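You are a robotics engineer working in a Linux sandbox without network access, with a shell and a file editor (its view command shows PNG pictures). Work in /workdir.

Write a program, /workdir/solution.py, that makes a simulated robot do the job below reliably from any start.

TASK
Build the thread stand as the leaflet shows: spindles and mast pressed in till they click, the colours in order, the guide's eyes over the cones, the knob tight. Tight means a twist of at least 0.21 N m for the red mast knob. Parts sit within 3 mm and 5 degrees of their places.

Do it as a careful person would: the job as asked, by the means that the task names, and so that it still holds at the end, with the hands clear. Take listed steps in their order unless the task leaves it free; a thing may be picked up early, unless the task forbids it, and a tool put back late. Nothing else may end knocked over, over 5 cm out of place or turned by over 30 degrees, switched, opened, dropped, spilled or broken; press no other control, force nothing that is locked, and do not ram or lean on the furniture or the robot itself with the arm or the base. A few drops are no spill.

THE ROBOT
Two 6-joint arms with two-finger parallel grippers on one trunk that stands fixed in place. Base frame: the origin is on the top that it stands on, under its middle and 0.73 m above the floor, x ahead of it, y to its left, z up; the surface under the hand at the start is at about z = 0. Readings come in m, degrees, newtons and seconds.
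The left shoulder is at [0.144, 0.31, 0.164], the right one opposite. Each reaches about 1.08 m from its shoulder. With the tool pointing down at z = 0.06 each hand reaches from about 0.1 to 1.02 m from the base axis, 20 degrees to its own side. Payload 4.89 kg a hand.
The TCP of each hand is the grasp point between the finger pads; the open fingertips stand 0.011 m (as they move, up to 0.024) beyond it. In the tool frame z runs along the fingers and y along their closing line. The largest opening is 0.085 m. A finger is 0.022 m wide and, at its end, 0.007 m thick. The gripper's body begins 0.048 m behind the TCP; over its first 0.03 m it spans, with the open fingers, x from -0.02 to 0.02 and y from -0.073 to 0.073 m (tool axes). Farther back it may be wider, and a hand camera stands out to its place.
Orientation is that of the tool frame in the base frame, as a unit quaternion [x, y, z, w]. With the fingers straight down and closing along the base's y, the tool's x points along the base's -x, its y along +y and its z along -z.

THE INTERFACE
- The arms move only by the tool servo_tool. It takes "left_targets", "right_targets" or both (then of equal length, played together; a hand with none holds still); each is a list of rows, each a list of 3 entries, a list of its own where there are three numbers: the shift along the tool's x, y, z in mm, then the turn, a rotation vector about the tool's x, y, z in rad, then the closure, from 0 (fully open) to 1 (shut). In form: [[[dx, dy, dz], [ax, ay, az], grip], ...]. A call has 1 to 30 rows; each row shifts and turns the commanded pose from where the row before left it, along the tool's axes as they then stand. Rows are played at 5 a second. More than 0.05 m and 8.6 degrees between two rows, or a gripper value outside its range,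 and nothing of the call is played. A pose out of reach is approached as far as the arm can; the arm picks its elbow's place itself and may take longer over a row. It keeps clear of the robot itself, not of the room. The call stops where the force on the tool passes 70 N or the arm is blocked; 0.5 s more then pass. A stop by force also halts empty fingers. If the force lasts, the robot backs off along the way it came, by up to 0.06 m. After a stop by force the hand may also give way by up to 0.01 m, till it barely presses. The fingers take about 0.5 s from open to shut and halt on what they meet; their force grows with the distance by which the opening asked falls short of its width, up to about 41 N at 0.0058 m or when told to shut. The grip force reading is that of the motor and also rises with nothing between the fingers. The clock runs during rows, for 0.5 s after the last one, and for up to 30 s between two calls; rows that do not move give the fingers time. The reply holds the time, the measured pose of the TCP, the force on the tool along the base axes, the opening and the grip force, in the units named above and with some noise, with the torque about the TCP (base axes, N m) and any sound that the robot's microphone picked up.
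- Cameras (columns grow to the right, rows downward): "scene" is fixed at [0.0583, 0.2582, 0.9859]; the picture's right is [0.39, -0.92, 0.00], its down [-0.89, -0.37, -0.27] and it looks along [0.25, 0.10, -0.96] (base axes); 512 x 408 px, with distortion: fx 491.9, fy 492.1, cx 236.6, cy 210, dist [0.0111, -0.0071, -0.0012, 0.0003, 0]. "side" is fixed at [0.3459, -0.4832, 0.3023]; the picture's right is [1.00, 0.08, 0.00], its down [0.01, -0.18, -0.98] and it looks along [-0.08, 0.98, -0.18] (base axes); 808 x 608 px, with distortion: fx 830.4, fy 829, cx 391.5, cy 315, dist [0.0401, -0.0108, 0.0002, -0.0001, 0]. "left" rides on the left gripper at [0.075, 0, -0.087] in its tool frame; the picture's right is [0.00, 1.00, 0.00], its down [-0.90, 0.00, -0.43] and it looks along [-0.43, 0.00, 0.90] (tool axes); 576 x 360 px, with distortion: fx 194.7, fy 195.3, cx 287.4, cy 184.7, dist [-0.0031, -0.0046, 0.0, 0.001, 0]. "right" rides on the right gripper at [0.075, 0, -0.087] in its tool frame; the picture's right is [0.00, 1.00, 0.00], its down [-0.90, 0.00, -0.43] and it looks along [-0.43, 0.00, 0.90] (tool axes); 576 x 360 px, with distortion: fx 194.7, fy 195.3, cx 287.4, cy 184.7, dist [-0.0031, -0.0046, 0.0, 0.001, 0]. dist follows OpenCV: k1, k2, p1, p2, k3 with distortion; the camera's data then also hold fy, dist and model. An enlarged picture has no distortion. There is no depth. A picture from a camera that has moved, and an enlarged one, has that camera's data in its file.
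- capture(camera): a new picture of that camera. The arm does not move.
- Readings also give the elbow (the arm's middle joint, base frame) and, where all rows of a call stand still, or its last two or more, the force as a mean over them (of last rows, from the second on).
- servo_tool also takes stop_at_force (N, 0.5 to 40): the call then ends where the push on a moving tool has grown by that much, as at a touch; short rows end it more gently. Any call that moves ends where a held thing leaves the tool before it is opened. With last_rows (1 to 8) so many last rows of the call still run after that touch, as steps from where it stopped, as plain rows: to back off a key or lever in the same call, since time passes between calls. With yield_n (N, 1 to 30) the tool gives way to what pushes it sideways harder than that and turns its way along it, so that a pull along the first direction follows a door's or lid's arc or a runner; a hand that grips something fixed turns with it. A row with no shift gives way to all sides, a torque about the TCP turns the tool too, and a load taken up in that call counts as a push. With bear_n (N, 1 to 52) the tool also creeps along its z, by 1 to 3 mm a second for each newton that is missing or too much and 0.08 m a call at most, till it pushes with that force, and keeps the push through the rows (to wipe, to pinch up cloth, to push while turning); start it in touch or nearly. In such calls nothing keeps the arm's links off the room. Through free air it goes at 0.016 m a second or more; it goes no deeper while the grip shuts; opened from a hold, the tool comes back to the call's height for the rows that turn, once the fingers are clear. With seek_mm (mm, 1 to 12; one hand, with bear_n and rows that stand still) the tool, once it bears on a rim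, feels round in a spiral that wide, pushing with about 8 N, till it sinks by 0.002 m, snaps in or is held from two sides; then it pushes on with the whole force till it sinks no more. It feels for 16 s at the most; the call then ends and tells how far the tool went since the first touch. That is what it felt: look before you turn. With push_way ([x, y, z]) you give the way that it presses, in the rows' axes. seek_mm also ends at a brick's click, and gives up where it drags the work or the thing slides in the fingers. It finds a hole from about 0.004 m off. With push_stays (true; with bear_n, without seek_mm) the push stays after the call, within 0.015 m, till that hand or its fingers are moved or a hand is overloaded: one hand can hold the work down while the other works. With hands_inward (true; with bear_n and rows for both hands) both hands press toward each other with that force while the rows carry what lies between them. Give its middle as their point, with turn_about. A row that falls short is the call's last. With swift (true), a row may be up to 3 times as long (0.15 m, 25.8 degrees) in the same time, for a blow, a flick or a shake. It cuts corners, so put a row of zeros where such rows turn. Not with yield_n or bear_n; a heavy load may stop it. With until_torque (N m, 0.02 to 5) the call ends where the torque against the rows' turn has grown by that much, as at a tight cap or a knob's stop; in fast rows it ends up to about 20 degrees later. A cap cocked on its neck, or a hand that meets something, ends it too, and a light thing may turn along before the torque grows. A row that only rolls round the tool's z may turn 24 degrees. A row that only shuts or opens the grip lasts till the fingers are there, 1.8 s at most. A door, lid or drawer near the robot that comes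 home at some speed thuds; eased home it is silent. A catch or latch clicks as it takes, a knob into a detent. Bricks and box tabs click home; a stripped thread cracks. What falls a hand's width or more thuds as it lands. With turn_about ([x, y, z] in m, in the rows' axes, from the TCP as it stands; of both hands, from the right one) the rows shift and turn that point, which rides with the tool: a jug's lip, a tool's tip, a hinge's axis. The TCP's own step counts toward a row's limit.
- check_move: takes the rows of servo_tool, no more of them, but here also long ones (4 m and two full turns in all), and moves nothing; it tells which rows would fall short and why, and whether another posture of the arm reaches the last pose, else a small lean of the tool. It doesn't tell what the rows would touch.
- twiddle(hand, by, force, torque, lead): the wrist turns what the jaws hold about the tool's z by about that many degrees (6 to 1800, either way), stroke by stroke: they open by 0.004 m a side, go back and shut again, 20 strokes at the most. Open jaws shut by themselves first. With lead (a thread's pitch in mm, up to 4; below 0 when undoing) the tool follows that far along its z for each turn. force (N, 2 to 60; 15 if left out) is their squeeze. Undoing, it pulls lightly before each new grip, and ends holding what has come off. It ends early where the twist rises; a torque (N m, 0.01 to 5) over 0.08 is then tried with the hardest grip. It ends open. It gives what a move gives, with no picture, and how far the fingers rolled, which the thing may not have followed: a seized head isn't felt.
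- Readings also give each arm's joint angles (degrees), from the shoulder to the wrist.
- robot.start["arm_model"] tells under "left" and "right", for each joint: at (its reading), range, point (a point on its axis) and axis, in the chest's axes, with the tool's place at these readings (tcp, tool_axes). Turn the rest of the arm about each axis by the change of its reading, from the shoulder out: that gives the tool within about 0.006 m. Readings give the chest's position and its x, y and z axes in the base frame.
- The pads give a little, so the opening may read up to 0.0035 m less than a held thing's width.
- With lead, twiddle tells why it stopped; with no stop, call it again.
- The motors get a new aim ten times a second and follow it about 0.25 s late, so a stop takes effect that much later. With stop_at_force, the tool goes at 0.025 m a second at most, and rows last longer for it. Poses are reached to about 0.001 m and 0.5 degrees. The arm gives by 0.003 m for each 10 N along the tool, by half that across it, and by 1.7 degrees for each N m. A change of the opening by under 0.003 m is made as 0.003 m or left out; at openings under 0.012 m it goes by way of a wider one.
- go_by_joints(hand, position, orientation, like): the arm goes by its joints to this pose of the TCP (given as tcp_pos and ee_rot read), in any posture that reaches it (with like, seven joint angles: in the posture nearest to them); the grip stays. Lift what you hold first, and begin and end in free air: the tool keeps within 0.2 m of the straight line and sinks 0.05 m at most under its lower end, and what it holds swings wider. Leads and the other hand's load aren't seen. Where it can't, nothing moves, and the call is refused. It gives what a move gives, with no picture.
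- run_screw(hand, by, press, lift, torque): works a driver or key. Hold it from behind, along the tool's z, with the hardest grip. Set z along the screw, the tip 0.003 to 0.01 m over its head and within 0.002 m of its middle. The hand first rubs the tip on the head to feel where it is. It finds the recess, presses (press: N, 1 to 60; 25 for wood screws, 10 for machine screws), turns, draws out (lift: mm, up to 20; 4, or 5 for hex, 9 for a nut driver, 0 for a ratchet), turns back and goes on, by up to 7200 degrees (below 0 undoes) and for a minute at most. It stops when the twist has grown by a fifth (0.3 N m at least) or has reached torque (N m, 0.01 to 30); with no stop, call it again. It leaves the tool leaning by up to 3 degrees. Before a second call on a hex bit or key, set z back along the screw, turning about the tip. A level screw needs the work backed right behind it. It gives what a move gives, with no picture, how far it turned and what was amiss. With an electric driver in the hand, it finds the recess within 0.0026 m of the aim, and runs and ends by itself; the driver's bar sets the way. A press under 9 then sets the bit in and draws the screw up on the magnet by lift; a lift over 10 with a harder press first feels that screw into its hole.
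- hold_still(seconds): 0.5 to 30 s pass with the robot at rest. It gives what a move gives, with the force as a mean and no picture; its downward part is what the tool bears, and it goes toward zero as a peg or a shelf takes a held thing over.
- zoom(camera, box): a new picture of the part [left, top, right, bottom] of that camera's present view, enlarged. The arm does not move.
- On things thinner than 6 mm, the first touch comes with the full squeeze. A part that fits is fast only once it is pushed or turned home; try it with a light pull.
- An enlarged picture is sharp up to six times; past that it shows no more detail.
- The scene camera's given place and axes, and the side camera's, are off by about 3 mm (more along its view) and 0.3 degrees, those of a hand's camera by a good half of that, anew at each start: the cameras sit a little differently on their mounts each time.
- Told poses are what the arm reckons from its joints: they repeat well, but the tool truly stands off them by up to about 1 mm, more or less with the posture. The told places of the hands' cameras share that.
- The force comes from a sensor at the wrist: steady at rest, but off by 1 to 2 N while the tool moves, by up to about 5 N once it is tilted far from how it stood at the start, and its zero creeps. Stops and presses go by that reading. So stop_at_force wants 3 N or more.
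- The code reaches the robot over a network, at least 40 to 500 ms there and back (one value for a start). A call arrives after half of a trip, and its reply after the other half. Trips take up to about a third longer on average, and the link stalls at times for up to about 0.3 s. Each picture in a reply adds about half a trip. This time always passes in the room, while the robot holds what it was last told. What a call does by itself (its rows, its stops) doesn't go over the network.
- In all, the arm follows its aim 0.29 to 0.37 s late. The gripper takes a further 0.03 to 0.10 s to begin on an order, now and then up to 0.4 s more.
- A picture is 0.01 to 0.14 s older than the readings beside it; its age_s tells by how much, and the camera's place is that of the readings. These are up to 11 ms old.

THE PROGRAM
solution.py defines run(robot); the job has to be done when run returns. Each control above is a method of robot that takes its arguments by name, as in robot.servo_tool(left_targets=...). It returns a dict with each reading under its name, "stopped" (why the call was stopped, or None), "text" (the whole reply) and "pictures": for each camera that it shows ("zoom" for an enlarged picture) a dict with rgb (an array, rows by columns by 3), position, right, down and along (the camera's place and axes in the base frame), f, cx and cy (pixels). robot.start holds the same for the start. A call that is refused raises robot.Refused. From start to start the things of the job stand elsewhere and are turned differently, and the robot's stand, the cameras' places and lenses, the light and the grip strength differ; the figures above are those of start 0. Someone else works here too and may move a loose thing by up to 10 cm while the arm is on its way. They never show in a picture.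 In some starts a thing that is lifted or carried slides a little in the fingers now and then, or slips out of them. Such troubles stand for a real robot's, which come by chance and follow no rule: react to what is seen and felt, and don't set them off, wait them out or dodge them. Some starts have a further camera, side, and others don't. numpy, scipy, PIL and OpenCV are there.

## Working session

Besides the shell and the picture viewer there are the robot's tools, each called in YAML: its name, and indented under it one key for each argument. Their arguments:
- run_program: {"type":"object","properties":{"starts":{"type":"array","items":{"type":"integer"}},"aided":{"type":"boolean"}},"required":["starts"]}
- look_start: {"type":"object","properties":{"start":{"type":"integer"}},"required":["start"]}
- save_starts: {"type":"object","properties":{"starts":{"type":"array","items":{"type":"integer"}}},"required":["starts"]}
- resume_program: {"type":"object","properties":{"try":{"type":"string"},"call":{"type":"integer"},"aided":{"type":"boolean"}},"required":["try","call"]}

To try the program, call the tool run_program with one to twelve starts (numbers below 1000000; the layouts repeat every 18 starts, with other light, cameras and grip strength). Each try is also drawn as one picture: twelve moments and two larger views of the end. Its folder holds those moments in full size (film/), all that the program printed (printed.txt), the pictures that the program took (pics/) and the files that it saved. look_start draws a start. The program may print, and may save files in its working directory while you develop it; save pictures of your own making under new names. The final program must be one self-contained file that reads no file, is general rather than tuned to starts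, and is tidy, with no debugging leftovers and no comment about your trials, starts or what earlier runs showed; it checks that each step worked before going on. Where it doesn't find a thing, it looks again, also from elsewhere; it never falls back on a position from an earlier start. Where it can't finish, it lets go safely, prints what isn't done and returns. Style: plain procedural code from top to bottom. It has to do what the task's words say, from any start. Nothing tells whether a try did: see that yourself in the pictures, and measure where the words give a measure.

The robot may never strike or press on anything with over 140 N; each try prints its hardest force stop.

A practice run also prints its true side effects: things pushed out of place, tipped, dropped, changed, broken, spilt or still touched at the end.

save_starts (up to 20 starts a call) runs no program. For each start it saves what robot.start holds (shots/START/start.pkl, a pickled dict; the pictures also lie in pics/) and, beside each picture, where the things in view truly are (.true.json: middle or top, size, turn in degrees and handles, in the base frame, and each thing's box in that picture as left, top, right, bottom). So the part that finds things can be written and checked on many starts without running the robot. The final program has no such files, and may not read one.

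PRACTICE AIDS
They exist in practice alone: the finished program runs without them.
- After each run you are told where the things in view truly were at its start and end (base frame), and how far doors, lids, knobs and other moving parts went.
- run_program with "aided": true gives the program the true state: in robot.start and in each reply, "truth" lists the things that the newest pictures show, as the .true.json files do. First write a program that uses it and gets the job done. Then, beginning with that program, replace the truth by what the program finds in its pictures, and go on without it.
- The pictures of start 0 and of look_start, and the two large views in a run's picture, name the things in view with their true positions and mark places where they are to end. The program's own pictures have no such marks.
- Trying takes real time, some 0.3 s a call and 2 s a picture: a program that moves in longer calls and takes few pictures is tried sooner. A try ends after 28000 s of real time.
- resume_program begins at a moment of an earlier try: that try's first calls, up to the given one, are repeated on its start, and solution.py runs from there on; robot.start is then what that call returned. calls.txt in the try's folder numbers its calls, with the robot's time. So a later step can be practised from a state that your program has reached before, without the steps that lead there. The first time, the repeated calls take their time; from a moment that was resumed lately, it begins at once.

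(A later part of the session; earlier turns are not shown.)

```bash
cd /workdir && ls -la . src dev && wc -l src/*.py
```

```text
.:
total 112
drwxr-xr-x  9 agent agent  4096 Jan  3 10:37 .
drwxr-xr-x 22 root  root   4096 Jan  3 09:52 ..
drwxr-xr-x  2 agent agent  4096 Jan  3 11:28 dev
-rwxr-xr-x  1 agent agent   155 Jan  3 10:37 lg.sh
-rw-r--r--  1 agent agent   550 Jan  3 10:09 mont.py
drwxr-xr-x  2 agent agent  4096 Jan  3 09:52 pics
drwxr-xr-x 32 agent agent  4096 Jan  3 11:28 runs
drwxr-xr-x 20 agent agent  4096 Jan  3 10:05 shots
-rw-r--r--  1 agent agent 58257 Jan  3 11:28 solution.py
drwxr-xr-x  2 agent agent  4096 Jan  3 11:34 src
drwxr-xr-x  3 agent agent  4096 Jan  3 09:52 start0
-rw-r--r--  1 agent agent  1189 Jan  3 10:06 tab.py
drwxr-xr-x  2 agent agent  4096 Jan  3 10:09 v

dev:
total 148
drwxr-xr-x 2 agent agent 4096 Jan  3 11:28 .
drwxr-xr-x 9 agent agent 4096 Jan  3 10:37 ..
-rw-r--r-- 1 agent agent 2399 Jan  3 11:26 aid.py
-rw-r--r-- 1 agent agent  985 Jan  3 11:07 d1.py
-rw-r--r-- 1 agent agent  564 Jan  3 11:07 d2.py
-rw-r--r-- 1 agent agent  947 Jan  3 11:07 d3.py
-rw-r--r-- 1 agent agent  567 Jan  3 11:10 d4.py
-rw-r--r-- 1 agent agent 1194 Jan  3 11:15 d5.py
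-rw-r--r-- 1 agent agent 1027 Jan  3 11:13 d6.py
-rw-r--r-- 1 agent agent  942 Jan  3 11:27 d7.py
-rw-r--r-- 1 agent agent 2611 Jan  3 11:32 d8.py
-rw-r--r-- 1 agent agent 4755 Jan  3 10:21 dims.py
-rw-r--r-- 1 agent agent 1233 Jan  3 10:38 feas.py
-rw-r--r-- 1 agent agent 1051 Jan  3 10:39 feas2.py
-rw-r--r-- 1 agent agent  696 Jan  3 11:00 knob.py
-rw-r--r-- 1 agent agent  370 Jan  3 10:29 lay.py
-rw-r--r-- 1 agent agent  973 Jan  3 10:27 leafs.py
-rw-r--r-- 1 agent agent 1262 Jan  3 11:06 off.py
-rw-r--r-- 1 agent agent 1403 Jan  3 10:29 plot.py
-rw-r--r-- 1 agent agent 1204 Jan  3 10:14 rect.py
-rw-r--r-- 1 agent agent  352 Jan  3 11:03 s1.py
-rw-r--r-- 1 agent agent 1948 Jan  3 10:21 tools.py
-rw-r--r-- 1 agent agent  428 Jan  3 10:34 v1.py
-rw-r--r-- 1 agent agent  854 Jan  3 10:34 v2.py
-rw-r--r-- 1 agent agent 1126 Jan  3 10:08 x1.py
-rw-r--r-- 1 agent agent 1790 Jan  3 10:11 x2.py
-rw-r--r-- 1 agent agent 1682 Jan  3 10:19 x3.py
-rw-r--r-- 1 agent agent 4324 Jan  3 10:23 x4.py
-rw-r--r-- 1 agent agent 4863 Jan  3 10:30 x5.py
-rw-r--r-- 1 agent agent 3945 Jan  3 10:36 x5lib.py
-rw-r--r-- 1 agent agent 2171 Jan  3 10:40 x6.py
-rw-r--r-- 1 agent agent  714 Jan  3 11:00 x7.py
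-rw-r--r-- 1 agent agent 1314 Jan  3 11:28 x8.py
-rw-r--r-- 1 agent agent 2184 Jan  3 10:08 x_lib.py

src:
total 88
drwxr-xr-x 2 agent agent  4096 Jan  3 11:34 .
drwxr-xr-x 9 agent agent  4096 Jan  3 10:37 ..
-rw-r--r-- 1 agent agent  5710 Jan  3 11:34 10_geometry.py
-rw-r--r-- 1 agent agent  2486 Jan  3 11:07 20_shapes.py
-rw-r--r-- 1 agent agent 11664 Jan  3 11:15 30_vision.py
-rw-r--r-- 1 agent agent  8562 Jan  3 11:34 40_arms.py
-rw-r--r-- 1 agent agent  2665 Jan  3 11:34 45_things.py
-rw-r--r-- 1 agent agent 12345 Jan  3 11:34 50_paths.py
-rw-r--r-- 1 agent agent  2941 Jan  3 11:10 60_looking.py
-rw-r--r-- 1 agent agent  4285 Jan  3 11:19 65_search.py
-rw-r--r-- 1 agent agent  5083 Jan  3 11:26 66_finding.py
-rw-r--r-- 1 agent agent  3914 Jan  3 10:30 70_grips.py
  167 src/10_geometry.py
   35 src/20_shapes.py
  225 src/30_vision.py
  179 src/40_arms.py
   77 src/45_things.py
  253 src/50_paths.py
   73 src/60_looking.py
   71 src/65_search.py
  105 src/66_finding.py
   77 src/70_grips.py
 1262 total
```

```bash
cd /workdir && cat src/10_geometry.py src/20_shapes.py src/30_vision.py
```

```text
"""Builds the thread stand: spindles, cone holders, cones, mast, guide and knob, in the leaflet's order.

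Parts are found by fitting their edge models to pictures. Every grasp and path is planned against a model of
both arms and of what was seen on the table. Lengths are in metres, angles in radians, poses are 4x4 matrices.
"""
from itertools import islice, product

import cv2
import numpy as np
from scipy.fft import fft2, ifft2
from scipy.spatial.transform import Rotation

MM = 0.001
DEG = np.pi / 180
X, Y, Z = np.eye(3)
HANDS = ("left", "right")


# ---------------------------------------------------------------- poses

def turn(axis, angle):
    return Rotation.from_rotvec(np.asarray(axis, float) * angle).as_matrix()


def pose(position=(0, 0, 0), rotation=np.eye(3)):
    T = np.eye(4)
    T[:3, :3] = rotation
    T[:3, 3] = position
    return T


def inverse(T):
    return pose(-T[:3, :3].T @ T[:3, 3], T[:3, :3].T)


def apply(T, points):
    return np.asarray(points) @ T[:3, :3].T + T[:3, 3]


def shifted(T, by):
    return pose(T[:3, 3] + by, T[:3, :3])


def rotvec(R):
    return Rotation.from_matrix(R).as_rotvec()


def spin(degrees):
    return pose(rotation=turn(Z, degrees * DEG))


def yaw_of(T):
    return np.arctan2(T[1, 0], T[0, 0])


def lean_of(T):
    return np.arccos(np.clip(T[2, 2], -1, 1))


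def unit(v):
    return v / np.maximum(np.linalg.norm(v, axis=-1, keepdims=True), 1e-12)


def distance(a, b):
    return float(np.linalg.norm(a[:3, 3] - b[:3, 3]))


def angle_between(a, b):
    return float(np.linalg.norm(rotvec(a[:3, :3].T @ b[:3, :3])))


def between(A, B, share):
    """The pose at this share of the straight way from A to B."""
    return pose(A[:3, 3] + share * (B[:3, 3] - A[:3, 3]),
                A[:3, :3] @ turn(rotvec(A[:3, :3].T @ B[:3, :3]), share))


# ---------------------------------------------------------------- shapes of the parts (given in mm)
# A shape holds edge points with their directions, tapers (whose outlines depend on the view),
# convex solids that hide what is behind them, and blocks (boxes and cylinders) for collision checks.

def shape(points=(), tangents=(), tapers=(), solids=(), blocks=()):
    return dict(points=np.reshape(points, (-1, 3)), tangents=np.reshape(tangents, (-1, 3)),
                tapers=list(tapers), solids=list(solids), blocks=list(blocks))


def join(*shapes):
    return shape(np.vstack([s["points"] for s in shapes]), np.vstack([s["tangents"] for s in shapes]),
                 *[sum((s[key] for s in shapes), []) for key in ("tapers", "solids", "blocks")])


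def moved(s, T):
    R = T[:3, :3]
    return shape(apply(T, s["points"]), s["tangents"] @ R.T,
                 [(apply(T, a), ra, apply(T, b), rb) for a, ra, b, rb in s["tapers"]],
                 [(n @ R.T, d + n @ R.T @ T[:3, 3]) for n, d in s["solids"]],
                 [(T @ frame, half, is_round) for frame, half, is_round in s["blocks"]])


def at(s, x=0, y=0, z=0):
    return moved(s, pose(np.array([x, y, z]) * MM))


def line(a, b, step=2.5):
    a, b = np.array(a, float), np.array(b, float)
    n = max(1, int(np.linalg.norm(b - a) / step))
    return shape((a + np.outer((np.arange(n) + 0.5) / n, b - a)) * MM, np.tile(unit(b - a), (n, 1)))


def outline(corners, z, step=2.5):
    return join(*[line((*a, z), (*b, z), step) for a, b in zip(corners, corners[1:] + corners[:1])])


def ring(radius, z):
    a = np.linspace(0, 2 * np.pi, int(np.clip(radius * 2.2, 16, 48)), endpoint=False)
    return shape(np.stack([radius * np.cos(a), radius * np.sin(a), z + 0 * a], 1) * MM,
                 np.stack([-np.sin(a), np.cos(a), 0 * a], 1))


def rectangle(wide, deep):
    return [(-wide / 2, -deep / 2), (wide / 2, -deep / 2), (wide / 2, deep / 2), (-wide / 2, deep / 2)]


def prism(corners, z0, z1):
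    """The solid over a convex outline that runs counterclockwise."""
    c = np.array(corners, float)
    side = unit(np.roll(c, -1, 0) - c)
    normals = np.stack([side[:, 1], -side[:, 0], 0 * side[:, 0]], 1)
    return shape(solids=[(np.vstack([normals, Z, -Z]), np.r_[(normals[:, :2] * c).sum(1), z1, -z0] * MM)])


def block(wide, deep, z0, z1, is_round=False):
    return shape(blocks=[(pose(Z * (z0 + z1) / 2 * MM), np.array([wide, deep, z1 - z0]) / 2 * MM, is_round)])


def bar(wide, deep, z0, z1, step=2.5):
    c = rectangle(wide, deep)
    return join(outline(c, z0, step), outline(c, z1, step), prism(c, z0, z1), block(wide, deep, z0, z1),
                *[line((*p, z0), (*p, z1), 1.5 * step) for p in c])


def taper(r0, z0, r1, z1):
    a = np.linspace(0, 2 * np.pi, 12, endpoint=False)
    slope = (r0 - r1) / (z1 - z0)
    normals = np.stack([np.cos(a), np.sin(a), slope + 0 * a], 1)
    solid = (np.vstack([normals, Z, -Z]), np.r_[0 * a + 0.96 * r0 + slope * z0, z1, -z0] * MM)
    wide = 2 * max(r0, r1)
    return join(shape(tapers=[(Z * z0 * MM, r0 * MM, Z * z1 * MM, r1 * MM)], solids=[solid]),
                block(wide, wide, z0, z1, True))


def disc(r0, z0, r1, z1):
    return join(taper(r0, z0, r1, z1), ring(r0, z0), ring(r1, z1))


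def rounded(corners, radii):
    """An outline whose corners are replaced by arcs."""
    c = np.array(corners, float)
    out = []
    for before, here, after, radius in zip(np.roll(c, 1, 0), c, np.roll(c, -1, 0), radii):
        u, v = unit(before - here), unit(after - here)
        half = np.arccos(u @ v) / 2
        middle = here + unit(u + v) * radius / np.sin(half)
        first = np.arctan2(*(here + u * radius / np.tan(half) - middle)[::-1])
        for a in first + np.linspace(0, np.pi - 2 * half, 2 + int((np.pi - 2 * half) / 0.35)):
            out.append(tuple(middle + radius * np.array([np.cos(a), np.sin(a)])))
    return out


def below(s, z):
    """The same shape, hiding nothing above z, so that the rim of a chamfered hole stays in view."""
    return dict(s, solids=[(n, np.r_[d[:-2], z * MM, d[-1]]) for n, d in s["solids"]])


SOCKET_X, SOCKET_Y, MAST_Y = (-68, 0, 68), -24.6, 39.4      # on the base, whose y points to the mast
RACK_X = (-75.5, -25.5, 24.5, 77.5)                         # three spindles, then the mast
PLATE = rounded([(-105, -62.5), (105, -62.5), (105, 27.3), (29.7, 62.5), (-29.7, 62.5), (-105, 27.3)],
                [22, 30, 20, 20, 20, 20])
BOSS = join(below(taper(13, 16, 12, 33.6), 31.5), ring(12, 33.6), ring(5.15, 32.4))
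EYE = join(disc(9, 0, 9, 9), ring(2.8, 9), ring(2.8, 0))
LOBES = [tuple((15 + 0.85 * np.cos(8 * a)) * np.array([np.cos(a), np.sin(a)])) for a in np.arange(48) * np.pi / 24]
SHAPES = {
    "base": join(outline(PLATE, 14, 5), prism(PLATE, 0, 14), at(block(210, 90, 0, 16), 0, -17.5),
                 at(block(130, 36, 0, 16), 0, 45), *[at(BOSS, x, SOCKET_Y) for x in SOCKET_X],
                 at(join(below(bar(24.8, 24.8, 16, 42), 39.5), outline(rectangle(14.5, 14.5), 40.3)), 0, MAST_Y)),
    "spindle": join(dict(taper(5, 0.8, 5, 89.2), blocks=[]), block(10, 10, 0, 90, True), ring(4.5, 0.2), ring(4.5, 89.8)),
    "holder": join(disc(28, 0, 28, 4), taper(17, 4, 17, 17), taper(17, 17, 13.5, 36), ring(17, 4),
                   ring(13.5, 36), ring(5.4, 36), ring(5.4, 0)),
    "cone": join(taper(26, 0, 26, 6), ring(26, 0), taper(26, 6, 20, 95), ring(20, 95), disc(10.5, 95, 9, 108),
                 ring(5.9, 108)),
    "mast": join(bar(14, 14, 0, 200, 4), bar(10, 10, 200, 216), taper(2.9, 216, 2.9, 228), ring(2.2, 228)),
    "guide": join(bar(25, 25, 0, 18), outline(rectangle(10.5, 10.5), 18), at(bar(12, 43, 0, 8), 0, -34),
                  *[at(bar(51, 9.7, 0, 8.3), x, -64) for x in (-34, 34)], *[at(EYE, x, -64) for x in SOCKET_X]),
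    "knob": join(outline(LOBES, 19.5), outline(LOBES, 5), dict(taper(14.2, 5, 14.2, 19.5), tapers=[], blocks=[]),
                 block(32, 32, 0, 20, True)),
    "rack": bar(210, 60, 0, 34, 6),
    "drum": join(disc(43, 0, 43, 3), taper(36, 3, 36, 52), ring(33, 52), ring(11.5, 52)),
    "roll": join(disc(48, 0, 48, 48), ring(37, 48)),
    "leaflet": join(moved(join(outline(rectangle(420, 305), 0, 10), prism(rectangle(420, 305), -2, 0),
                               block(420, 305, -40, 0)), pose((0, 0.0763, 0.132), turn(X, 60 * DEG))),
                    at(block(420, 90, 0, 180), 0, 148)),
}


# ---------------------------------------------------------------- fitting shapes to pictures

MOUNTS = {}       # camera -> correction of its told pose, in its own axes


def make_view(name, picture):
    """A picture without distortion, with its camera's pose."""
    rgb, f, middle = picture["rgb"], picture["f"], np.array([picture["cx"], picture["cy"]])
    if "dist" in picture:
        lens = np.array([[f, 0, middle[0]], [0, picture.get("fy", f), middle[1]], [0, 0, 1]])
        ideal = np.array([[f, 0, middle[0]], [0, f, middle[1]], [0, 0, 1]])
        maps = cv2.initUndistortRectifyMap(lens, np.array(picture["dist"]), None, ideal, rgb.shape[1::-1], 5)
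        rgb = cv2.remap(rgb, *maps, cv2.INTER_CUBIC, borderMode=cv2.BORDER_REPLICATE)
    axes = np.stack([picture["right"], picture["down"], picture["along"]], 1)
    told = pose(picture["position"], Rotation.from_matrix(axes).as_matrix())
    image = cv2.GaussianBlur(rgb.astype(np.float32), (0, 0), 0.7)
    gx, gy = cv2.Scharr(image, -1, 1, 0) / 32, cv2.Scharr(image, -1, 0, 1) / 32
    grain = float(np.median(np.sqrt((gx ** 2 + gy ** 2).sum(2))))
    return dict(name=name, image=image, gx=gx, gy=gy, grain=max(grain, 0.8), f=f, middle=middle, told=told,
                camera=told @ MOUNTS.setdefault(name, np.eye(4)), size=np.array(rgb.shape[1::-1]), hiders=[], mask=None)


def project(view, points):
    """Pixels and depths of points."""
    p = (points - view["camera"][:3, 3]) @ view["camera"][:3, :3]
    return view["middle"] + view["f"] * p[..., :2] / np.maximum(p[..., 2:], 1e-3), p[..., 2]


def unproject(view, pixels, height):
    """Where the rays through pixels meet a level plane."""
    pixels = np.asarray(pixels, float)
    rays = np.concatenate([(pixels - view["middle"]) / view["f"], np.ones(pixels.shape[:-1] + (1,))], -1)
    rays = rays @ view["camera"][:3, :3].T
    eye = view["camera"][:3, 3]
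    return eye + rays * ((height - eye[2]) / np.minimum(rays[..., 2:], -1e-3))


def sample(image, pixels):
    flat = pixels.reshape(len(pixels), -1, 2).astype(np.float32)
    values = cv2.remap(image, flat, None, cv2.INTER_LINEAR, borderMode=cv2.BORDER_REPLICATE)
    return values.reshape(pixels.shape[:-1] + image.shape[2:])


def hidden(points, eye, solids):
    """Which points cannot be seen from the eye because of these solids."""
    out = np.zeros(len(points), bool)
    for normals, offsets in solids:
        start = points @ normals.T - (offsets - 0.25 * MM)
        end = eye @ normals.T - (offsets - 0.25 * MM)
        with np.errstate(divide="ignore", invalid="ignore"):
            cross = start / (start - end)
        enter = np.where(start > 0, np.where(end > 0, 2, cross), 0).max(1)
        leave = np.where(end > 0, np.where(start > 0, -1, cross), 1).min(1)
        out |= enter < leave
    return out


def in_sight(view, points, solids=()):
    pixels, depth = project(view, points)
    seen = (depth > 0.02) & (pixels > 3).all(1) & (pixels < view["size"] - 4).all(1)
    if view["mask"] is not None:
        seen[seen] = view["mask"][pixels[seen, 1].astype(int), pixels[seen, 0].astype(int)] == 0
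    seen[seen] = ~hidden(points[seen], view["camera"][:3, 3], list(solids) + view["hiders"])
    return seen


def edges_of(s, eye):
    """Edge points and directions of a shape, with the outlines of its tapers as seen from the eye."""
    points, tangents = [s["points"]], [s["tangents"]]
    for a, ra, b, rb in s["tapers"]:
        length = np.linalg.norm(b - a)
        axis, slope = (b - a) / length, (ra - rb) / length
        along = (eye - a) @ axis
        across = eye - a - along * axis
        cosine = (ra - slope * along) / max(np.linalg.norm(across), 1e-6)
        if abs(cosine) < 0.98:
            n = max(1, int(length / (3 * MM)))
            for sign in (-1, 1):
                out = cosine * unit(across) + sign * np.sqrt(1 - cosine ** 2) * np.cross(axis, unit(across))
                run = b + rb * out - a - ra * out
                points.append(a + ra * out + np.outer((np.arange(n) + 0.5) / n, run))
                tangents.append(np.tile(unit(run), (n, 1)))
    return np.vstack(points), np.vstack(tangents)


def visible_edges(view, s, others=()):
    """Visible edge points of a placed shape, their directions, and their share of what could be in view."""
    eye = view["camera"][:3, 3]
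    points, tangents = edges_of(s, eye)
    facing = ~hidden(points, eye, s["solids"]) & (np.abs((unit(points - eye) * tangents).sum(1)) < 0.97)
    points, tangents = points[facing], tangents[facing]
    seen = in_sight(view, points, others)
    return points[seen], tangents[seen], seen.mean() if len(seen) else 0.0


def edge_pixels(view, points, tangents):
    """Pixels, normals in the picture, and pixels per metre of edge points."""
    pixels, depth = project(view, points)
    way = unit(project(view, points + 1e-4 * tangents)[0] - pixels)
    return pixels, np.stack([way[:, 1], -way[:, 0]], 1), view["f"] / depth


def seek_edges(view, pixels, normals, reach):
    """For each pixel, the offset along its normal to the likeliest edge within reach, and that edge's strength."""
    steps = np.arange(-np.ceil(reach) - 1, np.ceil(reach) + 1.1, 0.5 if reach < 6 else 1.0)
    ways = np.stack([-normals[:, 1], normals[:, 0]], 1)
    slope = 0
    for aside in (-1.5, 0, 1.5):
        spots = (pixels + aside * ways)[:, None] + steps[:, None] * normals[:, None]
        slope = slope + (sample(view["gx"], spots) * normals[:, None, :1]
                         + sample(view["gy"], spots) * normals[:, None, 1:]) / 3
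    power = np.linalg.norm(slope, axis=2) / view["grain"]
    before, here, after = power[:, :-2], power[:, 1:-1], power[:, 2:]
    peaks = np.where((here >= before) & (here > after), here, 0)
    best = (peaks / (peaks + 4) * np.exp(-0.7 * (steps[1:-1] / reach) ** 2)).argmax(1)
    a, b, c = (v[np.arange(len(best)), best] for v in (before, here, after))
    offsets = steps[1:-1][best] + (steps[1] - steps[0]) * np.clip(0.5 * (a - c) / np.minimum(a - 2 * b + c, -1e-6), -1, 1)
    return offsets, peaks[np.arange(len(best)), best]


def edge_terms(view, points, tangents, reach):
    """Weighted equations that pull edge points onto the picture's edges: a gradient per point and a misfit."""
    pixels, normals, scale = edge_pixels(view, points, tangents)
    reach = max(reach * float(np.median(scale)), 2.0)
    offsets, power = seek_edges(view, pixels, normals, reach)
    weights = np.clip((power - 1.2) / 3, 0, 1) * np.maximum(1 - (offsets / (reach + 0.5)) ** 2, 0) ** 2
    inside = np.concatenate([normals, -((pixels - view["middle"]) * normals).sum(1, keepdims=True) / view["f"]], 1)
    gradients = scale[:, None] * inside @ view["camera"][:3, :3].T
    noise = np.hypot(max(1.5, reach / 2), 0.4 * MM * scale)
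    return gradients * (np.sqrt(weights) / noise)[:, None], offsets * np.sqrt(weights) / noise


def twisted(T, twist):
    return pose(T[:3, 3] + twist[:3], turn(twist[3:], 1) @ T[:3, :3])


def twist_between(A, B):
    return np.r_[B[:3, 3] - A[:3, 3], rotvec(B[:3, :3] @ A[:3, :3].T)]


def stiffness(spread):
    return np.diag(1 / (np.reshape(spread, (-1, 6)) * np.repeat([MM, DEG], 3)).ravel() ** 2)


def fit(s, T, views, spread, reaches=(3, 2, 1.2, 0.8, 0.6), others=(), axes=np.eye(3), pivot=(0, 0, 0)):
    """Moves a shape from pose T till its edges lie on those of the views.

    spread says how far the pivot may shift along, and the shape turn about, each of the axes (mm and degrees).
    """
    s, T = at(s, *-np.array(pivot) / MM), T @ pose(pivot)
    frame = np.kron(np.eye(2), axes)
    prior = frame @ stiffness(spread) @ frame.T
    first = T
    for reach in reaches:
        placed = moved(s, T)
        edges = [(view, apply(inverse(T), p), t @ T[:3, :3])
                 for view in views for p, t, _ in [visible_edges(view, placed, others)] if len(p)]
        for _ in range(3):
            H, g = prior, -prior @ twist_between(first, T)
            for view, points, tangents in edges:
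                points = apply(T, points)
                gradients, misfit = edge_terms(view, points, tangents @ T[:3, :3].T, reach * MM)
                J = np.hstack([gradients, np.cross(points - T[:3, 3], gradients)])
                H, g = H + J.T @ J, g + J.T @ misfit
            T = twisted(T, np.linalg.solve(H, g))
    return T @ pose(-np.array(pivot))


def agreement(s, T, views, others=()):
    """How well the views show a shape at T (0 to 1), and how many full sights of it they amount to."""
    total = weight = sights = 0.0
    for view in views:
        points, tangents, share = visible_edges(view, moved(s, T), others)
        if len(points) >= 8:
            pixels, normals, scale = edge_pixels(view, points, tangents)
            near = max(1.0, 0.5 * MM * float(np.median(scale)))
            offsets, power = seek_edges(view, pixels, normals, near)
            hits = np.clip((power - 1.2) / 1.5, 0, 1) * (np.abs(offsets) < near)
            sharp = share * min(float(np.median(scale)), 2000)
            total, weight, sights = total + sharp * hits.mean(), weight + sharp, sights + share
    return total / max(weight, 1e-9), sights


def calibrate(shapes, poses, views, trust, reaches):
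    """Finds how the cameras truly sit, together with the poses of shapes on the table that their views show."""
    cameras = sorted({view["name"] for view in views})
    first = poses = list(poses) + [MOUNTS[name] for name in cameras]
    prior = stiffness([[30, 30, 0.5, 0.15, 0.15, 10]] * len(shapes) + [
        trust * np.array([2, 2, 2, 0.2, 0.2, 0.2] if name in HANDS else [4, 4, 12, 0.4, 0.4, 0.4]) for name in cameras])
    for reach in reaches:
        placed = [moved(s, T) for s, T in zip(shapes, poses)]
        edges = [(i, view, apply(inverse(poses[i]), p), t @ poses[i][:3, :3]) for i in range(len(shapes)) for view in views
                 for p, t, _ in [visible_edges(view, placed[i], sum((o["solids"] for o in placed if o is not placed[i]), []))]
                 if len(p)]
        for _ in range(3):
            H, g = prior.copy(), -prior @ np.concatenate([twist_between(A, B) for A, B in zip(first, poses)])
            for i, view, points, tangents in edges:
                points, j = apply(poses[i], points), len(shapes) + cameras.index(view["name"])
                far = reach * MM * (1 if view["name"] in HANDS else 1.8)
                gradients, misfit = edge_terms(view, points, tangents @ poses[i][:3, :3].T, far)
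                own = gradients @ view["camera"][:3, :3]
                J = np.hstack([gradients, np.cross(points - poses[i][:3, 3], gradients),
                               -own, -np.cross(apply(inverse(view["camera"]), points), own)])
                columns = np.r_[6 * i:6 * i + 6, 6 * j:6 * j + 6]
                H[np.ix_(columns, columns)] += J.T @ J
                g[columns] += J.T @ misfit
            poses = [twisted(T, step) for T, step in zip(poses, np.linalg.solve(H, g).reshape(-1, 6))]
            MOUNTS.update(zip(cameras, poses[len(shapes):]))
            for view in views:
                view["camera"] = view["told"] @ MOUNTS[view["name"]]
    return poses[:len(shapes)]


def redness(s, T, views):
    """How much red outweighs green on a shape, from -1 to 1."""
    colours = [np.ones((1, 3))]
    for view in views:
        points = visible_edges(view, moved(s, T))[0]
        if len(points):
            pixels = project(view, points)[0]
            colours.append(sample(view["image"], (pixels + pixels.mean(0))[:, None] / 2)[:, 0])
    colours = np.vstack(colours) + 4
    return float(np.median((colours[:, 0] - colours[:, 1]) / (colours[:, 0] + colours[:, 1])))
```

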